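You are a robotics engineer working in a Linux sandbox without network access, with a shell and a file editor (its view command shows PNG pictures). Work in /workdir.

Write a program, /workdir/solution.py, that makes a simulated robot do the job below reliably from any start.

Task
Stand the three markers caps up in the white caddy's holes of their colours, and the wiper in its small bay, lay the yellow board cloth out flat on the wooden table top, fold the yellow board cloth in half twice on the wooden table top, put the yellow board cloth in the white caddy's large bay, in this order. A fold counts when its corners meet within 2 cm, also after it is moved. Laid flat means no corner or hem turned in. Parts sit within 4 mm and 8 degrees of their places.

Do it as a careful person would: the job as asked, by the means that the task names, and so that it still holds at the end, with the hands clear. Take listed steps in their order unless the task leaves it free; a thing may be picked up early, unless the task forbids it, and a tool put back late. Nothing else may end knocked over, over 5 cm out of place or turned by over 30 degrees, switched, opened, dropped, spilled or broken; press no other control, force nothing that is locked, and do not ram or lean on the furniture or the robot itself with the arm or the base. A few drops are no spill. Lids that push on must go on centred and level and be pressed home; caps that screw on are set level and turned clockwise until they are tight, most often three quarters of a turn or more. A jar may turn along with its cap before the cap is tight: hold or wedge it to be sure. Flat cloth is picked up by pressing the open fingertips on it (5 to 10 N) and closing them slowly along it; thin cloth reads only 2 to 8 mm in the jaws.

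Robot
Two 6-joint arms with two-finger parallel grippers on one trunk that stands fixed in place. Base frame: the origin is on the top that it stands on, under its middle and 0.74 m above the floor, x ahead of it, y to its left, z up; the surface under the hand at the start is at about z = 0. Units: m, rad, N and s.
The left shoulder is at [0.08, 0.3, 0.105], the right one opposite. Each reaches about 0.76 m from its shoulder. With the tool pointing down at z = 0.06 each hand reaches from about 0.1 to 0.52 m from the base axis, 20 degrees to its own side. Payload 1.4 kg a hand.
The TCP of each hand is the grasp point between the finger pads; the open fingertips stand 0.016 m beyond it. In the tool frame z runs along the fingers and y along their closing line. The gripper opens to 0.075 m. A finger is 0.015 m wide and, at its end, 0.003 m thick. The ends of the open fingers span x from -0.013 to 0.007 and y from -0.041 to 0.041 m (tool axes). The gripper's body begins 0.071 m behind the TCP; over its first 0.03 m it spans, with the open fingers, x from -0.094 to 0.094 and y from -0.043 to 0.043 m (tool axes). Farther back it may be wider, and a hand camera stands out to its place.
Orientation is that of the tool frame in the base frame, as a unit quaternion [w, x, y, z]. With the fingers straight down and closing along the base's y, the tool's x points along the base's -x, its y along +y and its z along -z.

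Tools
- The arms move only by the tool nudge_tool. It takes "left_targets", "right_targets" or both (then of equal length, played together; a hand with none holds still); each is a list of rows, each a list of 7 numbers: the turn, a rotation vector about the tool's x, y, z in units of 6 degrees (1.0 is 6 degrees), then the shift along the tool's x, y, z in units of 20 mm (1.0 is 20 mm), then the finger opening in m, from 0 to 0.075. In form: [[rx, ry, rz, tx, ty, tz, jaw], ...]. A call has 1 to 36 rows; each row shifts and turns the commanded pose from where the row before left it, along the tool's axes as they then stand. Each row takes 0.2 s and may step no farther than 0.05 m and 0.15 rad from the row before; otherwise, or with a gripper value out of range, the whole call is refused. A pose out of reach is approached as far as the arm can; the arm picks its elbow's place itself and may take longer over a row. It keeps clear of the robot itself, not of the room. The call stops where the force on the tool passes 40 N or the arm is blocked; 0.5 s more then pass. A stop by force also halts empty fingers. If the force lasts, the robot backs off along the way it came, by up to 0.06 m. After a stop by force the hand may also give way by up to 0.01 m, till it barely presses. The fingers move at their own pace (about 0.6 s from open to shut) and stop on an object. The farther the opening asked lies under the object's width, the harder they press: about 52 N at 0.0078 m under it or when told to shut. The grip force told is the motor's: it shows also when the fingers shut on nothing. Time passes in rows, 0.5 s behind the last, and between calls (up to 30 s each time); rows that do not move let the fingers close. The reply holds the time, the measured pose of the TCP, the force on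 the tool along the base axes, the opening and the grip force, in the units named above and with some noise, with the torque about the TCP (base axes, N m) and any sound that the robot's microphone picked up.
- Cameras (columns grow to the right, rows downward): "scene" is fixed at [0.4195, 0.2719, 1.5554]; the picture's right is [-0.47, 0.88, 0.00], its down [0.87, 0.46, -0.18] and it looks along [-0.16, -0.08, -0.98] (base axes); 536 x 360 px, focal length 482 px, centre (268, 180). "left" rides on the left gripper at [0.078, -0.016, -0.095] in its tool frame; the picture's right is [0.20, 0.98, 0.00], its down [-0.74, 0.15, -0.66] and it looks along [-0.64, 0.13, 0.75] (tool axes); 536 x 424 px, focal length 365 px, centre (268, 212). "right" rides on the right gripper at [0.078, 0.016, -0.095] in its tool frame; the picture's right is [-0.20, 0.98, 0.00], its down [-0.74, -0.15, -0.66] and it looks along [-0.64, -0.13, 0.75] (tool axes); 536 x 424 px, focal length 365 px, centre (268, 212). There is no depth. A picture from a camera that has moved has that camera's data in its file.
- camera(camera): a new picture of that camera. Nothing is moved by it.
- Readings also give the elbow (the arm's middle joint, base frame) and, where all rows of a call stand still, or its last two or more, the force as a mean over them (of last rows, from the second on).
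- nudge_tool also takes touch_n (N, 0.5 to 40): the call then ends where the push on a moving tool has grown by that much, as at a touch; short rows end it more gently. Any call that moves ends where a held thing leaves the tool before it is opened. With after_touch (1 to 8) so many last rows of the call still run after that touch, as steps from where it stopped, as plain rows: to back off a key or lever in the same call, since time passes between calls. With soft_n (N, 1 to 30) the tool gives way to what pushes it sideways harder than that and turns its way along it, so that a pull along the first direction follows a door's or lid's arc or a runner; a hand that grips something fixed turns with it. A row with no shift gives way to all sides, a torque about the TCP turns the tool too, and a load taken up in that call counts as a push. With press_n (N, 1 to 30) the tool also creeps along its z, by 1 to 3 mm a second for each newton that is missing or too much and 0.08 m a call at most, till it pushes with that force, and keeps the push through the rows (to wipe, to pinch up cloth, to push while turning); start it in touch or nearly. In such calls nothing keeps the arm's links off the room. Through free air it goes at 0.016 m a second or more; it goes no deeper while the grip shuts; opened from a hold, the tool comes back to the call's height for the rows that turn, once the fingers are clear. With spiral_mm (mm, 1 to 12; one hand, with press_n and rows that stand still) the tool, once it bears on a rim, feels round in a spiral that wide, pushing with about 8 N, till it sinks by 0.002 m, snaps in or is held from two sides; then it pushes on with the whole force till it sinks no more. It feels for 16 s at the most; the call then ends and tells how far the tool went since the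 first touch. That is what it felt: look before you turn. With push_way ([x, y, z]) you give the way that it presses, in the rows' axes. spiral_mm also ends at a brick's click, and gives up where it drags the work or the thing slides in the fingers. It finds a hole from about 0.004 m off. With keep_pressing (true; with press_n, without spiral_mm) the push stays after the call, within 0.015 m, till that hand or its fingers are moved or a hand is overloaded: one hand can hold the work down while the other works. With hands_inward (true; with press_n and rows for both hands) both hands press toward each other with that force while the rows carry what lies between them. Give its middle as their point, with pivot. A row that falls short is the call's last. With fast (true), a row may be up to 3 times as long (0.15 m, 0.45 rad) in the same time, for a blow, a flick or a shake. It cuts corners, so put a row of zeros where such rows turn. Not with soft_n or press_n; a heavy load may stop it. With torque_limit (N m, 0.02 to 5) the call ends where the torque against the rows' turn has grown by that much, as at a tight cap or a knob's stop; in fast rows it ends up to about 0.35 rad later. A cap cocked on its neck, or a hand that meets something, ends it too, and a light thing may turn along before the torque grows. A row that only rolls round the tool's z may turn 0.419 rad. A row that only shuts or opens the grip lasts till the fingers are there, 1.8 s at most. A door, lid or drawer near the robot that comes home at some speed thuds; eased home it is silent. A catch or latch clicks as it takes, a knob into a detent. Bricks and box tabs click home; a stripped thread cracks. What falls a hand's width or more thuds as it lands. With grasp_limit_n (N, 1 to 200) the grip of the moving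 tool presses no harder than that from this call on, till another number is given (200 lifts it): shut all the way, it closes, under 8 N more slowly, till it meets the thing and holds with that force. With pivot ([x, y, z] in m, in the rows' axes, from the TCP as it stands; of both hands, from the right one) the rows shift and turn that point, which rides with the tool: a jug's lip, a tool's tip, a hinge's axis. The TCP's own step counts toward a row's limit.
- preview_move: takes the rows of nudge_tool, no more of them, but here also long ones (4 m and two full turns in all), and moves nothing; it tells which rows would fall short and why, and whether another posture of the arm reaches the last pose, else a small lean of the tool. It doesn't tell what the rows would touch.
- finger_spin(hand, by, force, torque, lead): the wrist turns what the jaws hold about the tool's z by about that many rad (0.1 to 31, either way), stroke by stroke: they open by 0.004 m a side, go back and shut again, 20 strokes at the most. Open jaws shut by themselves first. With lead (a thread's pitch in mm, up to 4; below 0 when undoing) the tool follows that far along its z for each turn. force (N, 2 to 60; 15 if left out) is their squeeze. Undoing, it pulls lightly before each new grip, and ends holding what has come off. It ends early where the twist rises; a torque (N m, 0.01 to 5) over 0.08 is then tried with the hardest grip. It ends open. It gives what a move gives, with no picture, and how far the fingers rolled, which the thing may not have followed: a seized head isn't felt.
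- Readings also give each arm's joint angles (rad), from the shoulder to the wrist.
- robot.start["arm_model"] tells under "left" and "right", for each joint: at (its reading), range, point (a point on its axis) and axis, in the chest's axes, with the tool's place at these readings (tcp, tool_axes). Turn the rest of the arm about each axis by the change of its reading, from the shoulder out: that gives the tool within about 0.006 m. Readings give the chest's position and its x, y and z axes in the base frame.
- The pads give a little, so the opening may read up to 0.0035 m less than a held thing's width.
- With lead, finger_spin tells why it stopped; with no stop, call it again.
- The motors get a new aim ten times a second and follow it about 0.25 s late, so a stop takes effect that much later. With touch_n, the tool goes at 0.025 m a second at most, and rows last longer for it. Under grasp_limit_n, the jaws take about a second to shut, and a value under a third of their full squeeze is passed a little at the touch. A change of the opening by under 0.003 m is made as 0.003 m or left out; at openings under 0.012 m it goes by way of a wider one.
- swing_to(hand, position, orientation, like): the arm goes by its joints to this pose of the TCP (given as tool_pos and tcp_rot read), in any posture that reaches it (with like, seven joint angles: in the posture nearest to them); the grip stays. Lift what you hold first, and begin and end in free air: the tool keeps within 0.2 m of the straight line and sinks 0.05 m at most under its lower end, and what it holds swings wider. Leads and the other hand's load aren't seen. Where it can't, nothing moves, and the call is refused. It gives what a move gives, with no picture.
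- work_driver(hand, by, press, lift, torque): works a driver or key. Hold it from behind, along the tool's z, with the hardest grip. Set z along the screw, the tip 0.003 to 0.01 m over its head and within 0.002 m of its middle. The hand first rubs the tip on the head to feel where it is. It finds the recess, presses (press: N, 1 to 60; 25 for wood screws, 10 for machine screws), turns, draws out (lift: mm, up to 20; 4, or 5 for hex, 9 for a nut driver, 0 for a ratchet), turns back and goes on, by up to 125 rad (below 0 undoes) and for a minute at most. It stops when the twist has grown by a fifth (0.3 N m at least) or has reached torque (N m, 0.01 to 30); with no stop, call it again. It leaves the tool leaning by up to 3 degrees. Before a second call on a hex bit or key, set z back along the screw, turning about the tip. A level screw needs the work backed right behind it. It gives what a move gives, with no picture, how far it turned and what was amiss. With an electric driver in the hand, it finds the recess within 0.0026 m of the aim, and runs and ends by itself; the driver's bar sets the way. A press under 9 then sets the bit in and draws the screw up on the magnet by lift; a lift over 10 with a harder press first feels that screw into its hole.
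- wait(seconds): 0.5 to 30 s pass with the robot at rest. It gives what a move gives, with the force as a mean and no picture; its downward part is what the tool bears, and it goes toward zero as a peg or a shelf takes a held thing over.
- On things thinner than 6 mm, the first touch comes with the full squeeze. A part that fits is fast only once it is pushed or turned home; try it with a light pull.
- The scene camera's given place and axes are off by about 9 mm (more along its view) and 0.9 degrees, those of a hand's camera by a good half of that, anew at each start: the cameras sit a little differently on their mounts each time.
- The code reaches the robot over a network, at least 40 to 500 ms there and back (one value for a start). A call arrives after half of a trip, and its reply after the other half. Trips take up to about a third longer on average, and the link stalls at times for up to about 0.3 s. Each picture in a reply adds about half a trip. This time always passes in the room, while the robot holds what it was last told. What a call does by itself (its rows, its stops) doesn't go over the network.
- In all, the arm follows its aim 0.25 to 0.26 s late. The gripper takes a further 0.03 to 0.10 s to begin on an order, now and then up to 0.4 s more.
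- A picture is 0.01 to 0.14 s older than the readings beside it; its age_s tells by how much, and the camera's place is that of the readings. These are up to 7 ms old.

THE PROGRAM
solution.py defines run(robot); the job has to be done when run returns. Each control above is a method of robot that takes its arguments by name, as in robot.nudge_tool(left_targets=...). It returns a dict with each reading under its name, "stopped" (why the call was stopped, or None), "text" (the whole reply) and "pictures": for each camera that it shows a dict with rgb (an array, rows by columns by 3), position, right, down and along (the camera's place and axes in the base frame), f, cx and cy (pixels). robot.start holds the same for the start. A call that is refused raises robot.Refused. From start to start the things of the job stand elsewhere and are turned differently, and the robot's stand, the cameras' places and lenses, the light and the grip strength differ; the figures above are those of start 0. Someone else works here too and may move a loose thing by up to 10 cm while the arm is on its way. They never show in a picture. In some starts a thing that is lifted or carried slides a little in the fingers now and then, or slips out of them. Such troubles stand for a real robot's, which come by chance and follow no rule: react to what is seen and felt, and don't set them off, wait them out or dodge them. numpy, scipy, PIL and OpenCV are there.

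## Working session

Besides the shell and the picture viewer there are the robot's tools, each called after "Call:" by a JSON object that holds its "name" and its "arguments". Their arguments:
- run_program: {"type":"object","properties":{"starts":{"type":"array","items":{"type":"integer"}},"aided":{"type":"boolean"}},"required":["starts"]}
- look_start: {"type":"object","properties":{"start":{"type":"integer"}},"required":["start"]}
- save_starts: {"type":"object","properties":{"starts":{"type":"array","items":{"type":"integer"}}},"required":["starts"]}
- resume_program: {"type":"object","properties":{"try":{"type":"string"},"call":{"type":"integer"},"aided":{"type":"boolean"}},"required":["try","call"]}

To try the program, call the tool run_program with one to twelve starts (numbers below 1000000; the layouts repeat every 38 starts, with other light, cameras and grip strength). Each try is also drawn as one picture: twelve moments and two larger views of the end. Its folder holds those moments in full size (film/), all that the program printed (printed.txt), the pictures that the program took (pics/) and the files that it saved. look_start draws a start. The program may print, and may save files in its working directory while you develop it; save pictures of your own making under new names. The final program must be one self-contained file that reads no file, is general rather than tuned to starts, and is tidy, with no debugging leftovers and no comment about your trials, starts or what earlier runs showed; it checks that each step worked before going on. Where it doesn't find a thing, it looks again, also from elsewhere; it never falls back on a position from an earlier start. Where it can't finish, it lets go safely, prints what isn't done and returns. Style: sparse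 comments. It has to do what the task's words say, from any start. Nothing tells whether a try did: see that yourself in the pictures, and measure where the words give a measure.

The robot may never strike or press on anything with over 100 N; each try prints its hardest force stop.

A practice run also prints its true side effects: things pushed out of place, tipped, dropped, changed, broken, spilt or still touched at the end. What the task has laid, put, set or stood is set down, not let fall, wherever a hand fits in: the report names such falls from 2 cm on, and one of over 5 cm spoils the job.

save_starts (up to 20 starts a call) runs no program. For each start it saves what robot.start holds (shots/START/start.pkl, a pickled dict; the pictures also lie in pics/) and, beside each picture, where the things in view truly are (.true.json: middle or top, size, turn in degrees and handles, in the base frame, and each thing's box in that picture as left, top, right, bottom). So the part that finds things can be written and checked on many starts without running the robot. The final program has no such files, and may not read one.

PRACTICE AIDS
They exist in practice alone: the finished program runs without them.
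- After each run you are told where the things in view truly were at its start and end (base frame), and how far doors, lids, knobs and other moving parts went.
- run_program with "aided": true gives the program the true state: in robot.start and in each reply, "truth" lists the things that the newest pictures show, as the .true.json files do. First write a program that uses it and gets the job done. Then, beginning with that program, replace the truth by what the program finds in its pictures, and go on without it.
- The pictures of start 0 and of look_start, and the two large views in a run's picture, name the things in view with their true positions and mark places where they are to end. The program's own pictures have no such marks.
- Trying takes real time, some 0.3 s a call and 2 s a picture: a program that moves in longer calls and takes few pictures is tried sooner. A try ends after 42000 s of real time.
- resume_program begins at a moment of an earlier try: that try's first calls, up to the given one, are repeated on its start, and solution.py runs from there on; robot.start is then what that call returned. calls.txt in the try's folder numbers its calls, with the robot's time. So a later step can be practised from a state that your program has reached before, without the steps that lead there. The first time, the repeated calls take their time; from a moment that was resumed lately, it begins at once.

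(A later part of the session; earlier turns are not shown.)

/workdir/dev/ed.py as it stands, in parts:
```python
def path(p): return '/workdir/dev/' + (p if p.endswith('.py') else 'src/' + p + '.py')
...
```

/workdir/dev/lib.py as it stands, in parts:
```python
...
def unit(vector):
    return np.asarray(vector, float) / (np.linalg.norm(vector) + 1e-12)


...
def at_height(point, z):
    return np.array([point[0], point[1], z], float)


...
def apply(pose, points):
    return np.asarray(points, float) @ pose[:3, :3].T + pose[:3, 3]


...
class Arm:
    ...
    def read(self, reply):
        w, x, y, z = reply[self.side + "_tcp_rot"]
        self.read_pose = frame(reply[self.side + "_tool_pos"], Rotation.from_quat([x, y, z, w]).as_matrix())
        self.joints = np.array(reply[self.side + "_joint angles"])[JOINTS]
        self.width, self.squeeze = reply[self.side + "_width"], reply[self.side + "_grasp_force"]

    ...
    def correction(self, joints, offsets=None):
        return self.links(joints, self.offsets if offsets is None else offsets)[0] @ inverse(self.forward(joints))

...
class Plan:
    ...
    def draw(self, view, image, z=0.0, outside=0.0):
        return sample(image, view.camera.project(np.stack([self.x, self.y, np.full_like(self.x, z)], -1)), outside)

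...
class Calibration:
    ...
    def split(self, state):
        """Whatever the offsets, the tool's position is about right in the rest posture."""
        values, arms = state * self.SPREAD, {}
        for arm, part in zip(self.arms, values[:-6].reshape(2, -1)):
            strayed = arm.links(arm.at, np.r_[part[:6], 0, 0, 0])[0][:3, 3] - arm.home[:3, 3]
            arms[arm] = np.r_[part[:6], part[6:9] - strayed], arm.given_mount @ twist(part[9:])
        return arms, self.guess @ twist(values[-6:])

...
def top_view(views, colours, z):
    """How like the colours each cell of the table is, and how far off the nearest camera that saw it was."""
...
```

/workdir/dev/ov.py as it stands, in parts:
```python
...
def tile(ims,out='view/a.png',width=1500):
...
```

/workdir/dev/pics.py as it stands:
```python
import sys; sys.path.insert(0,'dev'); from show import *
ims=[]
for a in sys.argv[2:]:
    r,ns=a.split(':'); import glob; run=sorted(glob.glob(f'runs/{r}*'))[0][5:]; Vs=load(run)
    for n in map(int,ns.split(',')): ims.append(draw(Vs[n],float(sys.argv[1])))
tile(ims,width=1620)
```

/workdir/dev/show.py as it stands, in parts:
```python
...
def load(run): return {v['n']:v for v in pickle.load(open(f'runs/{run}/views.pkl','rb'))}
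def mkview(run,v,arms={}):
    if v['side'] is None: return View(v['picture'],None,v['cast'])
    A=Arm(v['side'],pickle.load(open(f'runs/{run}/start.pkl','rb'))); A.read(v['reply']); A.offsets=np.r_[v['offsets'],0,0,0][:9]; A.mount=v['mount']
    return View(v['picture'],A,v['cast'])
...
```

View /workdir/view/a.png

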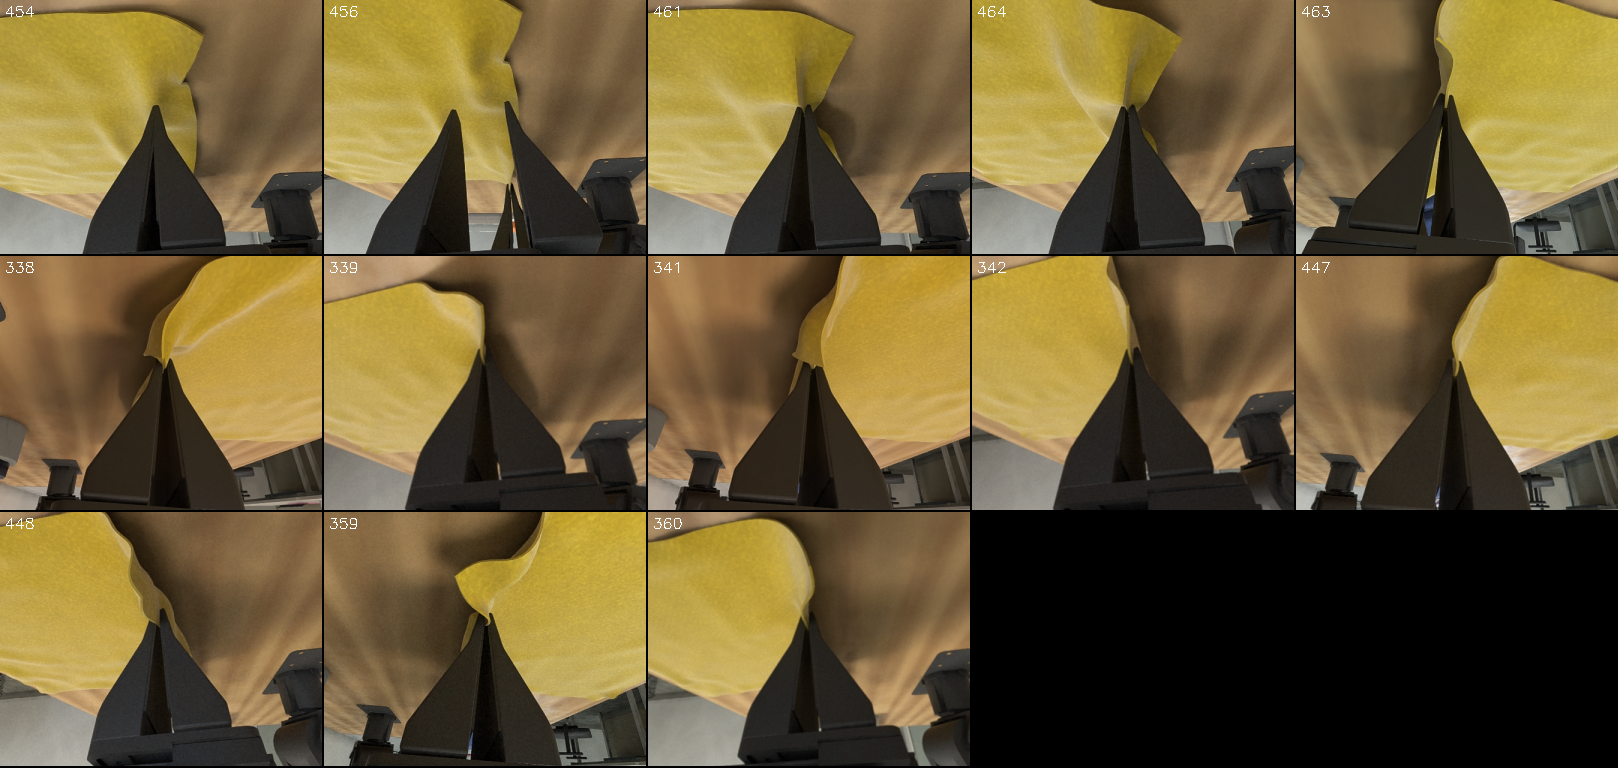

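```bash
cd /workdir; cat dev/src/g_parts.py; awk '/== pick_marker/{n++} n>=1' runs/058_start57/log.txt | head -40 | cut -c1-150
```

```text
MARKER_GRIP, MARKER_LEAN, WIPER_LEAN = 0.097, rad(20), rad(14)
FEELING = np.array([(0, 0, 0), (-1.5, 1.5, 0), (0, -2, 0), (-1, 3.5, 0), (1.5, 0.5, 0), (-2.5, -1, 0)]) / 1000
SIDEWAYS = np.array([-0.7, 0.5, 1.5, 1.0, 0.4, 1.3])


def marker_grasp(marker, along=MARKER_GRIP, flip=0.0, lean=MARKER_LEAN):
    return marker @ pointing([along, 0, MARKER_RADIUS], np.pi + flip, lean)


def upright(foot, held, yaw):
    """The tool pose, pointing along yaw, that stands the held marker on this spot."""
    axes = pointing(foot, yaw + np.pi, MARKER_LEAN - np.pi / 2)[:3, :3]
    tilt = np.cross(axes @ held[:3, 0], UP)
    axes = rot(unit(tilt) * np.arcsin(np.linalg.norm(tilt))) @ axes
    return frame(foot - axes @ held[:3, 3], axes)


def wiper_grasp(wiper):
    return wiper @ pointing([-0.01, 0, 0.031], 0.0, WIPER_LEAN)


def above(pose, *heights):
    return [shifted(pose, height * UP) for height in heights]


class Parts:
    """Puts the markers and the wiper into the caddy with the left hand."""

    def __init__(self, bench):
        self.bench, self.body, self.arm = bench, bench.body, bench.left
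        self.taken_at, self.aims = None, cycle(FEELING)

    def lower(self, goal, force=6):
        """Goes to the goal unless something is in the way; tells how far above it the tool stopped."""
        self.body.go(self.arm, goal, speed=0.04, touch_n=force)
        return self.arm.position[2] - goal[2, 3]

    def take(self, grasp, width):
        self.body.settle(self.arm, shifted(grasp, 0.02 * UP), 0.002, 2)
        if self.lower(grasp) > 0.006:
            raise Setback("something is in the way")
        self.body.grip({self.arm: 0.0})
        self.taken_at = self.arm.pose
        if abs(self.arm.width - width) > 0.0045:
            raise Setback("the grip missed")

    def release(self, jaw):
        self.body.grip({self.arm: min(jaw, JAW_OPEN)})
        self.arm.load, self.taken_at = np.zeros((0, 3)), None

    def put_back(self):
        """Sets whatever is still held down where it came from."""
        arm = self.arm
        if self.taken_at is not None and arm.width > 0.008:
            with suppress(Setback):
                if distance(arm.position, self.taken_at[:3, 3]) > 0.02:
                    self.body.travel({arm: shifted(self.taken_at, 0.05 * UP)})
                    self.lower(self.taken_at)
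        self.release(max(arm.width + 0.018, 0.036))

    def repeat(self, name, move, is_done):
        for _ in range(10):
            try:
                move()
                if is_done():
                    return
            except Setback:
                self.put_back()
            self.bench.views = []
            self.bench.look()
        raise Failed(f"the {name} could not be put in its place")

    def find_marker(self, colour):
        bench = self.bench
        marker = bench.search(f"{colour} marker", lambda view: rough_marker(view, colour, bench.caddy), [colour])
        self.arm.jaw = JAW_OPEN
        view = bench.look_over(self.arm, apply(marker, [MARKER_LENGTH / 2, 0, 0]))
        return lying(partial(rough_marker, view, colour, bench.caddy), partial(fit_marker, view, colour))

    def take_marker(self, colour, marker, *how):
        """Returns the marker's pose in the hand."""
        arm = self.arm
        arm.jaw = 0.036
        self.body.go(arm, *above(marker_grasp(marker, *how), 0.07, 0.028))
        fit = fit_marker(self.bench.look(arm), colour, marker, NEARBY)
        if fit.share < 0.55:
            raise Setback("the marker has moved")
        self.take(marker_grasp(fit.pose, *how), 2 * MARKER_RADIUS)
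        held = inverse(arm.pose) @ fit.pose
        axis = unit(held[:3, 0] * [1, 0, 1])
        arm.load = held[None, :3, 3]
        return frame(held[:3, 3] * [1, 0, 1], np.c_[axis, [0, 1, 0], np.cross(axis, [0, 1, 0])])

    def free_places(self):
        """Poses on the bare table in which a marker is easy to take, the roomiest first."""
        self.bench.look()
        room = np.float32(ndimage.distance_transform_edt(top_view(self.bench.views[:2], ["wood"], 0.0)[0] > 0.5) * TABLE.step)
        axis = np.outer(np.linspace(0, MARKER_LENGTH, 8), [1, 0, 0])
        places = [flat_frame(*(self.arm.base + reach * heading(angle) + MARKER_GRIP * heading(angle + turn))[:2], angle + turn + np.pi, MARKER_RADIUS)
                  for turn in rad([0, 35, -35, 75, -75]) for angle in rad(np.arange(20, -61, -10)) for reach in (0.25, 0.29)]
        return sorted(places, key=lambda place: -min(sample(room, TABLE.to_cells(apply(place, axis))).min(), 0.04))

    def move_marker(self, colour, marker):
        """Lays a marker that lies awkwardly down again where it is easy to take."""
        arm, places = self.arm, self.free_places()
        for lean, along, flip in product(rad([0, 15, -15, 30]), (0.067, 0.04, 0.1, 0.02), (0, np.pi)):
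            if self.body.allows(arm, above(marker_grasp(marker, along, flip, lean), 0.07, 0.0)):
                goals = (marker_grasp(place, along, flip, lean) for place in places)
                goal = next((goal for goal in goals if arm.solve(shifted(goal, 0.05 * UP), margin=0.1) is not None), None)
                if goal is not None:
                    self.take_marker(colour, marker, along, flip, lean)
                    self.taken_at = goal
                    self.put_back()
                    self.bench.look_over(arm, goal[:3, 3])
                    return
        raise Setback("the marker cannot be reached")

    def pick_marker(self, colour):
        marker = self.find_marker(colour)
        if not self.body.allows(self.arm, above(marker_grasp(marker), 0.07, 0.0)):
            self.move_marker(colour, marker)
            marker = self.find_marker(colour)
        return self.take_marker(colour, marker)

    def hole_approach(self, hole, held):
        """The way to point, and the joint readings over the hole, that leave the wrist the most room."""
        arm, options = self.arm, []
        square = bearing(self.bench.caddy[:3, 0])
        seed = SIDEWAYS + np.eye(6)[0] * bearing(hole - arm.base) * arm.axes[0, 2]
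        for turn in rad(np.arange(-24, 49, 4)):
            ends = [arm.solve(upright(at_height(hole, z), held, square + turn), seed) for z in (0.11, 0.0, BLOCK_TOP + 0.025)]
            if all(joints is not None for joints in ends):
                room = min(np.minimum(ends - arm.limits[:, 0], arm.limits[:, 1] - ends).min(), 0.4)
                options.append((room - 0.4 * abs(turn), square + turn, ends[-1]))
        if not options:
            raise Setback("a hole is out of reach")
        return max(options, key=lambda option: option[0])[1:]

    def insert_marker(self, colour, held):
        bench, arm = self.bench, self.arm
        hole = HOLES[bench.hole_colours.index(colour)]
        yaw, joints = self.hole_approach(apply(bench.caddy, hole), held)
        self.body.travel({arm: joints})
        for _ in range(8):
            view = bench.look(arm)
            fit, caddy = held_marker(view, colour, held), bench.caddy_in(view)
            if arm.width < 0.012 or caddy is None:
                break
            held, mouth = fit.pose, apply(caddy, hole)
            arm.load = held[None, :3, 3]
            goal = upright(mouth + UP * 0.007, held, yaw)
            if self.body.miss(arm, goal) > 0.0017 or abs(arm.position[2] - goal[2, 3]) > 0.005:
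                self.body.settle(arm, goal)
            elif self.lower(shifted(goal, -UP * (BLOCK_TOP + 0.005)), 5) > 0.012:
                self.body.go(arm, shifted(goal, UP * 0.008), speed=0.06)
            else:
                self.release(0.046)
                self.body.posts.append(at_height(mouth, MARKER_LENGTH + BAY_FLOOR))
                self.body.go(arm, shifted(arm.pose, UP * 0.07))
                return
        raise Setback("the marker did not go in")

    def caddy_views(self, point):
        """Views of a point of the caddy: from where the hand is, then from two places before it."""
        yield self.bench.look(self.arm)
        self.arm.jaw = JAW_OPEN
        for turn in (0.0, -0.5):
            way = bearing(apply(self.bench.caddy, point) - self.arm.base) + turn
            yield self.bench.look_over(self.arm, apply(self.bench.caddy, point) - 0.13 * heading(way), way)

    def marker_stands(self, colour):
        foot = at_height(HOLES[self.bench.hole_colours.index(colour)], BAY_FLOOR)
        for view in self.caddy_views(foot):
            guess = self.bench.caddy @ frame(foot, rot([0, -np.pi / 2, 0]))
            fit = fit_marker(view, colour, guess, [0, 0.05, 0.05, 0.003, 0.005, 0.005])
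            if fit.count >= 20 and sample(view.likeness(colour), view.camera.project(apply(fit.pose, [[CAP_MIDDLE, 0, 0]]))) > 0.5:
                return True
        return False

    def stand_marker(self, colour):
        self.repeat(f"{colour} marker", lambda: self.insert_marker(colour, self.pick_marker(colour)), lambda: self.marker_stands(colour))

    def pick_wiper(self):
        """Returns the wiper's pose in the hand."""
        bench, arm = self.bench, self.arm
        wiper = bench.search("wiper", rough_wiper, ["orange"])
        arm.jaw = JAW_OPEN
        out = bearing(wiper[:3, 3] - arm.base)
        view = bench.look_over(arm, wiper[:3, 3], out + wrap(bearing(wiper[:3, 0]) - out, np.pi))
        wiper = lying(partial(rough_wiper, view), partial(fit_wiper, view))
        wiper = wiper @ flat_frame(0, 0, np.pi * (wiper[:3, 0] @ heading(out) < 0))
        arm.jaw = 0.057
        self.body.go(arm, shifted(wiper_grasp(wiper), 0.03 * UP))
        fit = fit_wiper(bench.look(arm), wiper, NEARBY)
        if fit.share < 0.55:
            raise Setback("the wiper has moved")
        self.take(wiper_grasp(fit.pose), 2 * WIPER_HALF[1] - 0.002)
        held = inverse(arm.pose) @ fit.pose
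        arm.load = apply(held, [[-WIPER_HALF[0], 0, 0], [WIPER_HALF[0], 0, 0]])
        return frame(held[:3, 3] * [1, 0, 1], pointing(UP, 0, WIPER_LEAN)[:3, :3].T)

    def seat_wiper(self, held):
        bench, arm, caddy = self.bench, self.arm, self.bench.caddy
        out = bearing(apply(caddy, SMALL_BAY) - arm.base) - bearing(caddy[:3, 0])
        seat, aim = flat_frame(*SMALL_BAY[:2], np.sign(wrap(out)) * np.pi / 2, BAY_FLOOR), next(self.aims)

        def over(height, aside=0.0):
            return caddy @ shifted(seat, aim + [aside, 0, height]) @ inverse(held)

        self.body.go(arm, arm.within_reach(shifted(arm.pose, 0.06 * UP), arm.joints), arm.within_reach(over(0.05, 0.06)))
        self.body.go(arm, over(0.032, 0.006), speed=0.1)
        for attempt in range(16):
            view = bench.look(arm)
            if arm.width < 0.03:
                break
            held = fit_wiper(view, held, [0.01, 0.08, 0.01, 0.008, 0.002, 0.004], view.tool_camera).pose
            seen = bench.caddy_in(view)
            caddy = caddy if seen is None else seen
            goal = over(0.017)
            if self.body.miss(arm, goal) > (0.0016, 0.0026)[attempt % 3 == 2] or abs(arm.position[2] - goal[2, 3]) > 0.005:
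                self.body.settle(arm, goal, 0.0013, 2)
            elif self.lower(over(-0.003)) > 0.008:
                aim = next(self.aims)
                self.body.go(arm, over(0.025), speed=0.06)
            else:
                self.release(arm.width + 0.009)
                self.press_home(over(WIPER_TOP - apply(inverse(held), FINGERTIP)[2]))
                self.body.go(arm, arm.within_reach(over(0.04, 0.05)))
                return
        raise Setback("the wiper did not go in")

    def press_home(self, touch):
        """Feels for the wiper's back with the fingertips, and rubs it to and fro if it stands proud."""
        arm = self.arm
        self.body.go(arm, shifted(touch, 0.016 * UP), speed=0.05)
        self.body.grip({arm: 0.024})
        if self.lower(shifted(touch, -0.002 * UP), 5) > 0.006:
            self.body.play({arm: [arm.read_pose @ frame([0, 0.005 * k, 0], np.eye(3)) for k in (1, 2, 1, 0, -1, -2, -1, 0)]}, press_n=4)
        is_proud = arm.position[2] - touch[2, 3] > 0.004
        self.body.go(arm, shifted(arm.pose, 0.03 * UP), speed=0.08)
        if is_proud:
            raise Setback("the wiper stands proud")

    def wiper_sits(self):
        for view in self.caddy_views(SMALL_BAY):
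            caddy = self.bench.caddy_in(view)
            if caddy is not None:
                seat = caddy @ flat_frame(*SMALL_BAY[:2], np.pi / 2, BAY_FLOOR)
                fit = fit_wiper(view, seat, [0.05, 0.05, 0.05, 0.004, 0.004, 0.004])
                if fit.count >= 20 and distance(fit.pose[:3, 3], seat[:3, 3]) < 0.007:
                    return True
        return False

    def stow_wiper(self):
        self.repeat("wiper", lambda: self.seat_wiper(self.pick_wiper()), self.wiper_sits)
== pick_marker call 27 08:58:39
28 t68.9 l25 [356.9 399.7 124.8] w74.9 g0 f-3 roll0.1   
29 camera left
  !! pick_marker a thing has moved
== put_back call 29 08:58:50
30 t70.7 l1 [357.1 399.6 124.8] w74.9 g0 f-1 roll0.1   
31 camera scene
== pick_marker call 31 08:58:53
32 t73.0 l4 [268.9 370.6 124.2] w74.9 g0 f1 roll0.1   
33 camera left
34 camera scene
35 t76.0 l4 [358.1 397.1 125.1] w74.9 g0 f-0 roll-0.1   
36 camera left
  !! pick_marker a thing has moved
== put_back call 36 08:59:02
37 t77.7 l1 [358.4 397.2 124.7] w74.9 g0 f-1 roll-0.1   
38 camera scene
== pick_marker call 38 08:59:04
39 t80.1 l4 [271.2 367.4 126.4] w74.9 g0 f0 roll0.0   
40 camera left
41 camera scene
42 t83.1 l4 [358.4 395.8 125.3] w74.9 g0 f-1 roll-0.0   
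43 camera left
  !! pick_marker a thing has moved
== put_back call 43 08:59:13
44 t84.8 l1 [358.5 396.1 125.3] w74.9 g0 f-1 roll-0.1   
45 camera scene
== pick_marker call 45 08:59:16
46 t87.1 l4 [270.1 367.9 124.9] w74.9 g0 f2 roll0.1   
47 camera left
48 camera scene
49 t90.1 l4 [358.7 397.3 125.6] w74.9 g0 f-2 roll-0.1   
50 camera left
  !! pick_marker a thing has moved
== put_back call 50 08:59:25
51 t91.9 l1 [359.  397.3 125.7] w74.9 g0 f-1 roll-0.1   
52 camera scene
== pick_marker call 52 08:59:28
53 t94.2 l4 [269.7 369.1 125.9] w74.9 g0 f1 roll-0.0   
54 camera left
```

```bash
cd /workdir; sed -n 120,232p dev/src/c_vision.py; cat dev/src/d_things.py; python3 dev/pics.py 1.0 058_start57:29,33
```

```text
        moments = cv2.moments(np.float32(self.outline[:, :2] * 1000))
        total = max(moments["m00"], 1e-6)
        self.area = total * 1e-6
        self.centre = np.array([moments["m10"] / total / 1000, moments["m01"] / total / 1000, z])
        self.axis = 0.5 * np.arctan2(2 * moments["mu11"], moments["mu20"] - moments["mu02"])


class Plan:
    """A grid on the table, for top views."""

    def __init__(self, x_range, y_range, step):
        self.step, self.origin = step, np.array([x_range[0], y_range[0]])
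        self.x, self.y = np.meshgrid(np.arange(*x_range, step), np.arange(*y_range, step))

    def draw(self, view, image, z=0.0, outside=0.0):
        return sample(image, view.camera.project(np.stack([self.x, self.y, np.full_like(self.x, z)], -1)), outside)

    def to_table(self, cells):
        return np.asarray(cells, float) * self.step + self.origin

    def to_cells(self, points):
        return (np.asarray(points, float)[..., :2] - self.origin) / self.step


def colour_cast(views):
    """What light and camera add to the log colours, taken from the table's wood."""
    plan = Plan((0.1, 0.45), (-0.1, 0.55), 0.005)
    logs = np.concatenate([plan.draw(v, np.log(v.grey + 4))[plan.draw(v, v.clear) > 0.99] for v in views])
    chroma = logs - logs[:, 1:2]
    typical = np.median(chroma, 0)
    for _ in range(5):
        typical = np.median(chroma[np.linalg.norm(chroma - typical, axis=1) < 0.15], 0)
    return typical - WOOD


def match_edges(view, image, camera, points, tangents, reach):
    """For each model point in sight, the strongest edge within reach pixels along its normal."""
    pixels = camera.project(points)
    along = camera.project(points + 1e-3 * tangents) - pixels
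    along /= np.linalg.norm(along, axis=1, keepdims=True) + 1e-9
    normals = along[:, ::-1] * [-1, 1]
    steps = np.arange(-reach - 1, reach + 1.01, 0.5)
    lines = pixels[:, None] + normals[:, None] * steps[None, :, None]
    profiles = sum(sample(image, lines + k * along[:, None]) for k in (-2, 0, 2)).reshape(*lines.shape[:2], -1) / 3
    slope = np.linalg.norm(profiles[:, 2:] - profiles[:, :-2], axis=2)
    left, middle, right = slope[:, :-2], slope[:, 1:-1], slope[:, 2:]
    steps = steps[2:-2]
    usable = sample(view.clear, lines) > 0.99
    score = middle * np.exp(-0.5 * (steps / reach) ** 2) * (middle >= left) * (middle > right)
    score *= usable[:, :-4] & usable[:, 4:]
    best = np.arange(len(points)), score.argmax(1)
    offset = steps[best[1]] + 0.25 * (left - right)[best] / np.minimum((left - 2 * middle + right)[best], -1e-6)
    in_sight = usable[:, len(steps) // 2 + 2]
    good = in_sight & (score[best] > 0.035)
    return good, pixels + normals * offset[:, None], normals, int(in_sight.sum())


class Fit:
    """A thing's pose fitted to edges in pictures. spread is how far its six freedoms (turns, then shifts,
    in the axes of pivot) may be from the guess; model(eye) gives the edges that are seen from eye."""

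    def __init__(self, sights, model, guess, spread, stages, pivot=None):
        pivot = guess if pivot is None else pivot
        spread, rest = np.array(spread, float), inverse(pivot) @ guess
        state = np.zeros(6)
        self.pose, self.share, self.count, self.covariance = guess, 0.0, 0, np.diag(spread ** 2)
        for colour, reach in stages:
            matches, total = [], 0
            for view, camera in sights:
                points, tangents = model(apply(inverse(self.pose), camera.position))
                image = view.log if colour is None else view.likeness(colour)
                good, pixels, normals, seen = match_edges(view, image, camera, apply(self.pose, points),
                                                          tangents @ self.pose[:3, :3].T, reach)
                matches.append((camera, points[good], pixels[good], normals[good]))
                total += seen
            if sum(len(m[1]) for m in matches) < 10:
                self.share, self.count = 0.0, 0
                return

            def misses(x):
                pose = pivot @ twist(x * spread) @ rest
                return np.concatenate([((c.project(apply(pose, p)) - u) * n).sum(1) for c, p, u, n in matches])

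            scale = reach / 4
            for _ in range(5):
                miss = misses(state)
                weight = 1 / (1 + (miss / scale) ** 2) / (2 * scale) ** 2
                jacobian = np.array([misses(state + 1e-3 * e) - miss for e in np.eye(6)]).T / 1e-3
                normal = jacobian.T * weight @ jacobian + np.eye(6)
                state = state - np.linalg.solve(normal, jacobian.T * weight @ miss + state)
            self.pose = pivot @ twist(state * spread) @ rest
            self.count = int((np.abs(misses(state)) < 0.9).sum())
            self.share = self.count / max(total, 1)
            self.covariance = np.linalg.inv(normal) * np.outer(spread, spread)


def segments(pairs, spacing):
    points, tangents = [], []
    for a, b in np.array(pairs, float):
        count = max(2, int(distance(a, b) / spacing))
        points.append(a + (b - a) * (np.arange(count)[:, None] + 1) / (count + 1))
        tangents.append(np.tile(unit(b - a), (count, 1)))
    return np.concatenate(points), np.concatenate(tangents)


def arc(centre, radius, first, second, angles):
    cos, sin = np.cos(angles)[:, None], np.sin(angles)[:, None]
    return centre + radius * (cos * first + sin * second), cos * second - sin * first


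def joined(parts):
    return tuple(np.concatenate(column) for column in zip(*parts))


# The caddy's frame: origin under its middle, x from the holes toward the large bay.
RIM_TOP, DECK_TOP, BLOCK_TOP, BAY_FLOOR = 0.0264, 0.0151, 0.05, 0.005
LARGE_BAY, BAY_HALF = np.array([0.0565, 0.0, BAY_FLOOR]), 0.093
SMALL_BAY = np.array([-0.0741, 0.0013, BAY_FLOOR])
HOLES, RING_RADIUS = np.array([[-0.1308, y, BLOCK_TOP] for y in (-0.06, 0.0, 0.06)]), 0.0175
CADDY_SOLIDS = np.array([
    [(-0.04, -0.097, 0), (0.153, -0.0932, RIM_TOP)], [(-0.04, 0.0932, 0), (0.153, 0.097, RIM_TOP)],
    [(-0.04, -0.097, 0), (-0.036, 0.097, RIM_TOP)], [(0.148, -0.097, 0), (0.153, 0.097, RIM_TOP)],
    [(-0.153, -0.097, 0), (-0.1085, 0.097, BLOCK_TOP)], [(-0.1033, -0.097, 0), (-0.096, 0.097, DECK_TOP)],
    [(-0.1033, -0.097, 0), (-0.04, -0.0575, DECK_TOP)], [(-0.1033, 0.0575, 0), (-0.04, 0.097, DECK_TOP)]])

# A marker's frame: origin at its foot, x toward its cap.
MARKER_LENGTH, MARKER_RADIUS, TOP_RADIUS = 0.134, 0.0092, 0.0066
BAND_FROM, BAND_TO, CAP_FROM, TAPER_FROM = 0.0315, 0.05, 0.088, 0.122
CAP_MIDDLE, BAND_MIDDLE = (CAP_FROM + MARKER_LENGTH) / 2, (BAND_FROM + BAND_TO) / 2

# The wiper's frame: origin under its middle, x along it.
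WIPER_HALF = np.array([0.056, 0.021])
WIPER_TOP, FELT_TOP, WIPER_ROUNDING = 0.0286, 0.0046, 0.003

FREE = [0.08] * 3 + [0.03] * 3
CALIBRATED = [0.015] * 3 + [0.01] * 3
NEARBY = [0.02, 0.03, 0.1, 0.01, 0.01, 0.003]
ON_TABLE = [0.002, 0.002, 0.2, 0.02, 0.02, 0.001]
ON_SOMETHING = [0.15, 0.15, 0.2, 0.02, 0.02, 0.008]


def rectangle(x0, x1, y, z):
    corners = [(x0, -y, z), (x1, -y, z), (x1, y, z), (x0, y, z)]
    return list(zip(corners, corners[1:] + corners[:1]))


def ring_edges(eye=None):
    return joined(arc(hole, RING_RADIUS, *np.eye(3)[:2], np.arange(24) * np.pi / 12) for hole in HOLES)


def caddy_edges(eye):
    lines = (rectangle(-0.04, 0.153, 0.097, RIM_TOP) + rectangle(-0.036, 0.148, 0.0932, RIM_TOP)[1::2]
             + rectangle(-0.153, -0.1085, 0.097, BLOCK_TOP) + rectangle(-0.096, -0.0513, 0.0575, DECK_TOP)
             + [rectangle(-0.1033, -0.04, 0.097, DECK_TOP)[k] for k in (0, 2, 3)])
    points, tangents = joined([segments(lines, 0.008), ring_edges()])
    crossings = (CADDY_SOLIDS[None] + [[3e-4], [-3e-4]] - points[:, None, None]) / (eye - points + 1e-9)[:, None, None]
    enter, leave = crossings.min(2).max(2), crossings.max(2).min(2)
    seen = ~((enter < leave) & (leave > 0) & (enter < 1)).any(1)
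    return points[seen], tangents[seen]


def marker_axes(eye):
    facing = unit(eye * [0, 1, 1])
    return np.array([1.0, 0, 0]), facing, np.cross([1.0, 0, 0], facing)


def marker_edges(eye):
    axis, facing, side = marker_axes(eye)
    grazing = np.arccos(min(MARKER_RADIUS / np.linalg.norm(eye[1:]), 1.0))
    lines = []
    for sign in (-1, 1):
        out = MARKER_RADIUS * (np.cos(grazing) * facing + sign * np.sin(grazing) * side)
        lines.append((axis * 0.006 + out, axis * TAPER_FROM + out))
    near = np.linspace(-0.75, 0.75, 15) * grazing
    circles = [arc(axis * s, MARKER_RADIUS, facing, side, near) for s in (BAND_FROM, BAND_TO, CAP_FROM)]
    circles.append(arc(axis * 0.001, MARKER_RADIUS - 0.0007, facing, side, near))
    top = np.linspace(-1.2, 1.2, 15) + (np.pi if eye[0] > MARKER_LENGTH else 0)
    return joined([segments(lines, 0.005), *circles, arc(axis * MARKER_LENGTH, TOP_RADIUS, facing, side, top)])


def marker_paint(eye):
    """Points on and beside a marker, +1 where it is coloured and -1 where it is not."""
    axis, facing, side = marker_axes(eye)
    along = np.arange(0.004, MARKER_LENGTH, 0.004)
    painted = np.where(((along > BAND_FROM) & (along < BAND_TO)) | (along > CAP_FROM), 1.0, -1.0)
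    parts = [(np.outer(along, axis) + MARKER_RADIUS * (np.cos(a) * facing + np.sin(a) * side), painted) for a in (-0.7, 0, 0.7)]
    cap = np.outer(along[along > CAP_FROM], axis)
    parts += [(cap + sign * side * (MARKER_RADIUS + 0.002), -np.ones(len(cap))) for sign in (-1, 1)]
    beyond = np.pi if eye[0] > MARKER_LENGTH else 0
    for radius, gap, label in ((TOP_RADIUS - 0.002, -0.001, 1), (TOP_RADIUS + 0.002, 0.001, -1)):
        points = arc(axis * (MARKER_LENGTH + gap), radius, facing, side, np.linspace(-1, 1, 9) + beyond)[0]
        parts.append((points, np.full(9, label)))
    return joined(parts)


def wiper_edges(eye):
    """The outline of the wiper's orange shell, a box with rounded edges."""
    middle = np.array([0, 0, (WIPER_TOP + FELT_TOP) / 2])
    half = np.r_[WIPER_HALF, (WIPER_TOP - FELT_TOP) / 2] - WIPER_ROUNDING
    lines = []
    for k, axis in enumerate(np.eye(3)):
        for first in np.eye(3)[(k + 1) % 3] * [[1], [-1]]:
            for second in np.eye(3)[(k + 2) % 3] * [[1], [-1]]:
                centre = middle + (first + second) * half
                if ((eye - centre) @ first > WIPER_ROUNDING) != ((eye - centre) @ second > WIPER_ROUNDING):
                    out = unit(np.cross(axis, eye - centre))
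                    out *= WIPER_ROUNDING * np.sign(out @ (first + second))
                    lines.append((centre + out - axis * half, centre + out + axis * half))
    return segments(lines, 0.003)


def find_rings(view, colour):
    """The middles of the patches of a colour that lie on white. From afar their holes may not show."""
    white, likeness, found = view.likeness("white"), view.likeness(colour), []
    for blob in view.blobs(colour, BLOCK_TOP, 1e-4, 6e-3):
        middle = view.camera.project(blob.centre)
        spokes = blob.pixels - middle
        around = middle + 1.1 * spokes + 1.5 * spokes / (np.linalg.norm(spokes, axis=1, keepdims=True) + 1e-9)
        hollow = sample(likeness, middle + 0.85 * spokes).mean() - sample(likeness, middle + 0.2 * spokes).mean()
        if not blob.cut and np.mean(sample(white, around) > 0.4) > (0.25 if hollow > 0.1 else 0.75):
            found.append(blob.centre)
    return found


def rough_caddy(view):
    """The caddy's pose and the colours of its holes from its row of three rings, or None."""
    row, least = None, 0.03
    for trio in product(*([(colour, ring) for ring in find_rings(view, colour)] for colour in COLOURS)):
        for k in range(3):
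            a, b, c = trio[k - 1][1], trio[k][1], trio[k - 2][1]
            misfit = 2 * distance((a + c) / 2, b) + 0.7 * abs(distance(a, c) - 0.12)
            if misfit < least:
                row, least = [trio[k - 1], trio[k], trio[k - 2]], misfit
    if row is None:
        return None
    white, options = view.likeness("white") * view.clear, []
    for rings in (row, row[::-1]):
        yaw = bearing(rings[2][1] - rings[0][1]) - np.pi / 2
        pose = flat_frame(*(rings[1][1] - HOLES[1, 0] * heading(yaw))[:2], yaw)
        inside = [(x, y, 0.01) for x in np.linspace(-0.09, 0.12, 12) for y in np.linspace(-0.07, 0.07, 8)]
        options.append((sample(white, view.camera.project(apply(pose, inside))).mean(), pose, [r[0] for r in rings]))
    return max(options, key=lambda option: option[0])[1:]


def caddy_at_rings(view, guess, colours):
    """The guess, moved onto those of its rings that are in sight."""
    pairs = []
    for colour, hole in zip(colours, apply(guess, HOLES)):
        rings = sorted(find_rings(view, colour), key=lambda ring: distance(ring, hole))
        if rings and distance(rings[0], hole) < 0.13:
            pairs.append((hole, rings[0]))
    if not pairs:
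        return guess
    holes, rings = np.transpose(pairs, (1, 0, 2))
    turn = bearing(rings[-1] - rings[0]) - bearing(holes[-1] - holes[0])
    return frame(at_height(rings.mean(0), 0), rot(turn * UP)) @ shifted(guess, -at_height(holes.mean(0), 0))


def fit_caddy(view, guess, search=False, spread=FREE):
    """The caddy as this view sees it. With search, the guess is only good at the rings."""
    sights = [(view, view.camera)]
    if not search:
        return Fit(sights, caddy_edges, guess, spread, [(None, r) for r in (8, 5, 3, 2)], view.camera.pose)
    pivot = guess @ frame(HOLES[1], np.eye(3))
    rings = Fit(sights, ring_edges, guess, FREE, [(None, r) for r in (8, 6, 4, 3, 2)], pivot).pose
    pivot = rings @ frame(HOLES[1], np.eye(3))
    starts = [pivot @ twist([0, tilt, 0, 0, 0, 0]) @ inverse(pivot) @ rings for tilt in rad([0, -1.5, 1.5, -3, 3])]
    return max((fit_caddy(view, start) for start in starts), key=lambda fit: fit.count)


def rough_marker(view, colour, caddy, z=0.0):
    """The pose of a marker that lies at this height, from its cap and its band, or None."""
    blobs = [b for b in view.blobs(colour, z + MARKER_RADIUS, 8e-5, 3e-3) if not on_holes(caddy, b.centre)]
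    white, camera = view.likeness("white"), view.camera
    best, least = None, 0.02
    for cap in blobs:
        for band in blobs:
            misfit = abs(distance(cap.centre, band.centre) - (CAP_MIDDLE - BAND_MIDDLE))
            if cap.area > 1.25 * band.area and cap.area > 3e-4 and not cap.cut and misfit < least:
                between = band.centre + np.outer([0.3, 0.4, 0.5], cap.centre - band.centre)
                if sample(white, camera.project(between)).mean() > 0.4:
                    best, least = (cap, band), misfit
    if best is None:
        return None
    yaw = bearing(best[0].centre - best[1].centre)
    foot = (best[0].centre + best[1].centre - heading(yaw) * (CAP_MIDDLE + BAND_MIDDLE)) / 2
    return flat_frame(foot[0], foot[1], yaw, z + MARKER_RADIUS)


def on_holes(caddy, point):
    x, y, _ = apply(inverse(caddy), point)
    return abs(x - HOLES[0, 0]) < 0.035 and abs(y) < 0.11


def fit_marker(view, colour, guess, spread):
    stages = [(colour, 8), (colour, 5), (None, 4), (None, 2), (None, 2)]
    return Fit([(view, view.camera)], marker_edges, guess, [1e-4, *spread[1:]], stages, guess @ frame([0.09, 0, 0], np.eye(3)))


def held_marker(view, colour, guess):
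    """The fit, in the tool's frame, of the marker between the jaws; it may have slid or turned there."""
    camera = view.tool_camera

    def fit(pose):
        return Fit([(view, camera)], marker_edges, pose, [1e-4, 0.04, 0.01, 0.004, 0.002, 0.003],
                   [(None, r) for r in (6, 4, 2, 2)], pose @ frame([0.1, 0, 0], np.eye(3)))

    fits = [fit(guess)]
    if fits[0].share < 0.8:
        likeness = (view.likeness(colour) - 0.4) * view.clear
        points, labels = marker_paint(apply(inverse(guess), camera.position))
        shifts = np.array([(x, 0, z) for x in np.arange(-0.024, 0.025, 0.002) for z in np.arange(-0.008, 0.009, 0.002)])
        for angle in rad(np.arange(-30, 31, 3)):
            turned = twist([0, angle, 0, 0, 0, 0]) @ guess
            scores = sample(likeness, camera.project(apply(turned, points) + shifts[:, None])) @ labels
            fits.append(fit(shifted(turned, shifts[scores.argmax()])))
    return max(fits, key=lambda fit: fit.share * min(fit.count, 35))


def rough_wiper(view, z=0.0):
    blobs = [b for b in view.blobs("orange", z + 0.022, 2e-3, 0.014) if not b.cut or b.area > 4.5e-3]
    if not blobs:
        return None
    blob = max(blobs, key=lambda b: b.area)
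    return flat_frame(*blob.centre[:2], blob.axis, z)


def fit_wiper(view, guess, spread, camera=None):
    stages = [("orange", r) for r in (14, 10, 6, 3)] + [(None, 2), (None, 2)]
    return Fit([(view, camera or view.camera)], wiper_edges, guess, spread, stages)


def lying(rough, fit):
    """The pose of a thing that lies on the table or, if that does not fit well, on something else."""
    best, merit = None, 0.0
    for z in (0.0, 0.008, 0.02, 0.035):
        guess = rough(z)
        if guess is not None and merit < 0.8:
            result = fit(guess, ON_SOMETHING if z else ON_TABLE)
            if result.share > merit + 0.05:
                best, merit = result.pose, result.share
    if best is None:
        raise Setback("a thing has moved")
    return best
```

View /workdir/view/a.png

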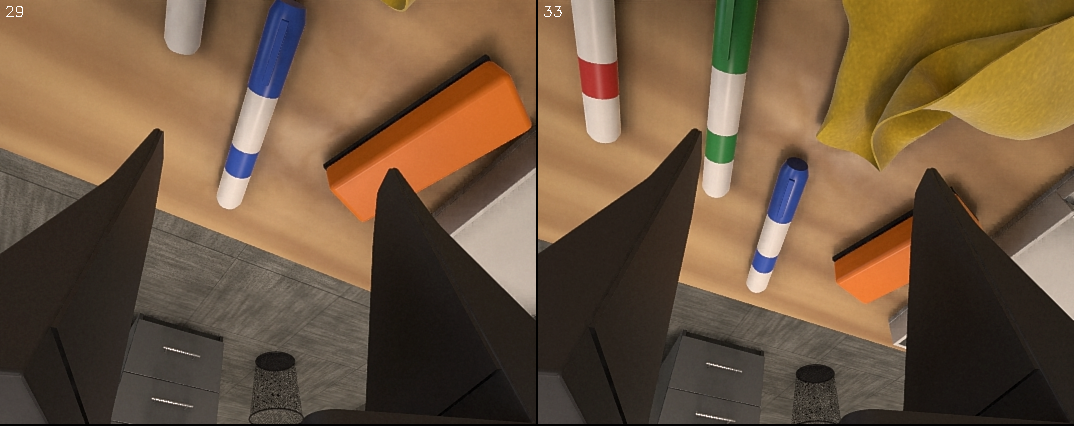

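```bash
cd /workdir; cat > dev/t56.py <<'E'
import sys,glob,re; sys.path.insert(0,'dev'); from show import *
ims=[]
for s in (46,47,49,53):
    run=f'058_start{s}'; Vs=load(run); L=open(f'runs/{run}/log.txt').read().splitlines(); last={}
    for i,l in enumerate(L):
        if l.startswith('SCOOP'): d=eval(l[6:]); last[d['arm']]=d
        if l.startswith('PEEK'):
            _,a,n=l.split(); v=mkview(run,Vs[int(n)]); A=v.arm; P=A.correction(v.joints)@v.read_pose
            y=unit(at_height(P[:3,1],0)); tips=apply(P,FINGER_END); c=np.array([.41,.13,0]); y=y*np.sign(y@(c-at_height(tips,0)))
            edge=at_height(tips,0)-0.045*y; yel,rg=top_view([v],['yellow'],0.002)
            d=(TABLE.x-edge[0])*y[0]+(TABLE.y-edge[1])*y[1]; al=(TABLE.x-edge[0])*y[1]-(TABLE.y-edge[1])*y[0]
            prof=[yel[(abs(d-k/1000)<.003)&(abs(al)<.03)&(rg<2)].mean() for k in (-10,-3,4,11,18,25,32)]
            print(s,a,n,last[a]['w'],np.round(prof,1)); ims.append(draw(Vs[int(n)],0.5))
tile(ims,width=1620)
E
python3 dev/t56.py 2>&1 | grep -v Warn
```

```text
46 l 369 1.7 [0.  0.2 1.  1.  1.  1.  0.8]
46 l 385 2.0 [0.1 0.6 1.  1.  1.  1.  0.9]
46 l 400 2.0 [0.  0.  0.1 0.5 0.8 1.  1. ]
46 r 414 1.7 [0.8 0.9 1.  1.  1.  1.  1. ]
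47 l 473 2.3 [0.  0.  0.1 0.3 0.4 0.6 0.6]
47 r 474 2.0 [0.  0.  0.  0.  0.  0.2 0.3]
47 l 491 2.3 [0.5 0.6 0.7 1.  1.  1.  1. ]
47 r 492 2.0 [1. 1. 1. 1. 1. 1. 1.]
47 l 508 1.7 [0.  0.  0.  0.1 0.4 0.7 0.9]
47 r 509 2.6 [0.  0.  0.  0.  0.  0.  0.3]
47 r 524 2.6 [0.  0.  0.  0.  0.  0.  0.1]
49 l 491 2.4 [0.  0.1 0.1 0.2 0.3 0.4 0.5]
49 l 506 1.6 [0.  0.  0.3 1.  1.  1.  1. ]
49 r 507 2.2 [0.  0.  0.  0.1 0.3 0.4 0.7]
53 l 450 1.9 [0.  0.  0.8 1.  1.  1.  0.9]
53 l 466 2.6 [0.1 0.5 1.  0.8 0.8 1.  1. ]
53 r 467 1.5 [0.  0.  0.  0.  0.  0.  0.3]
```

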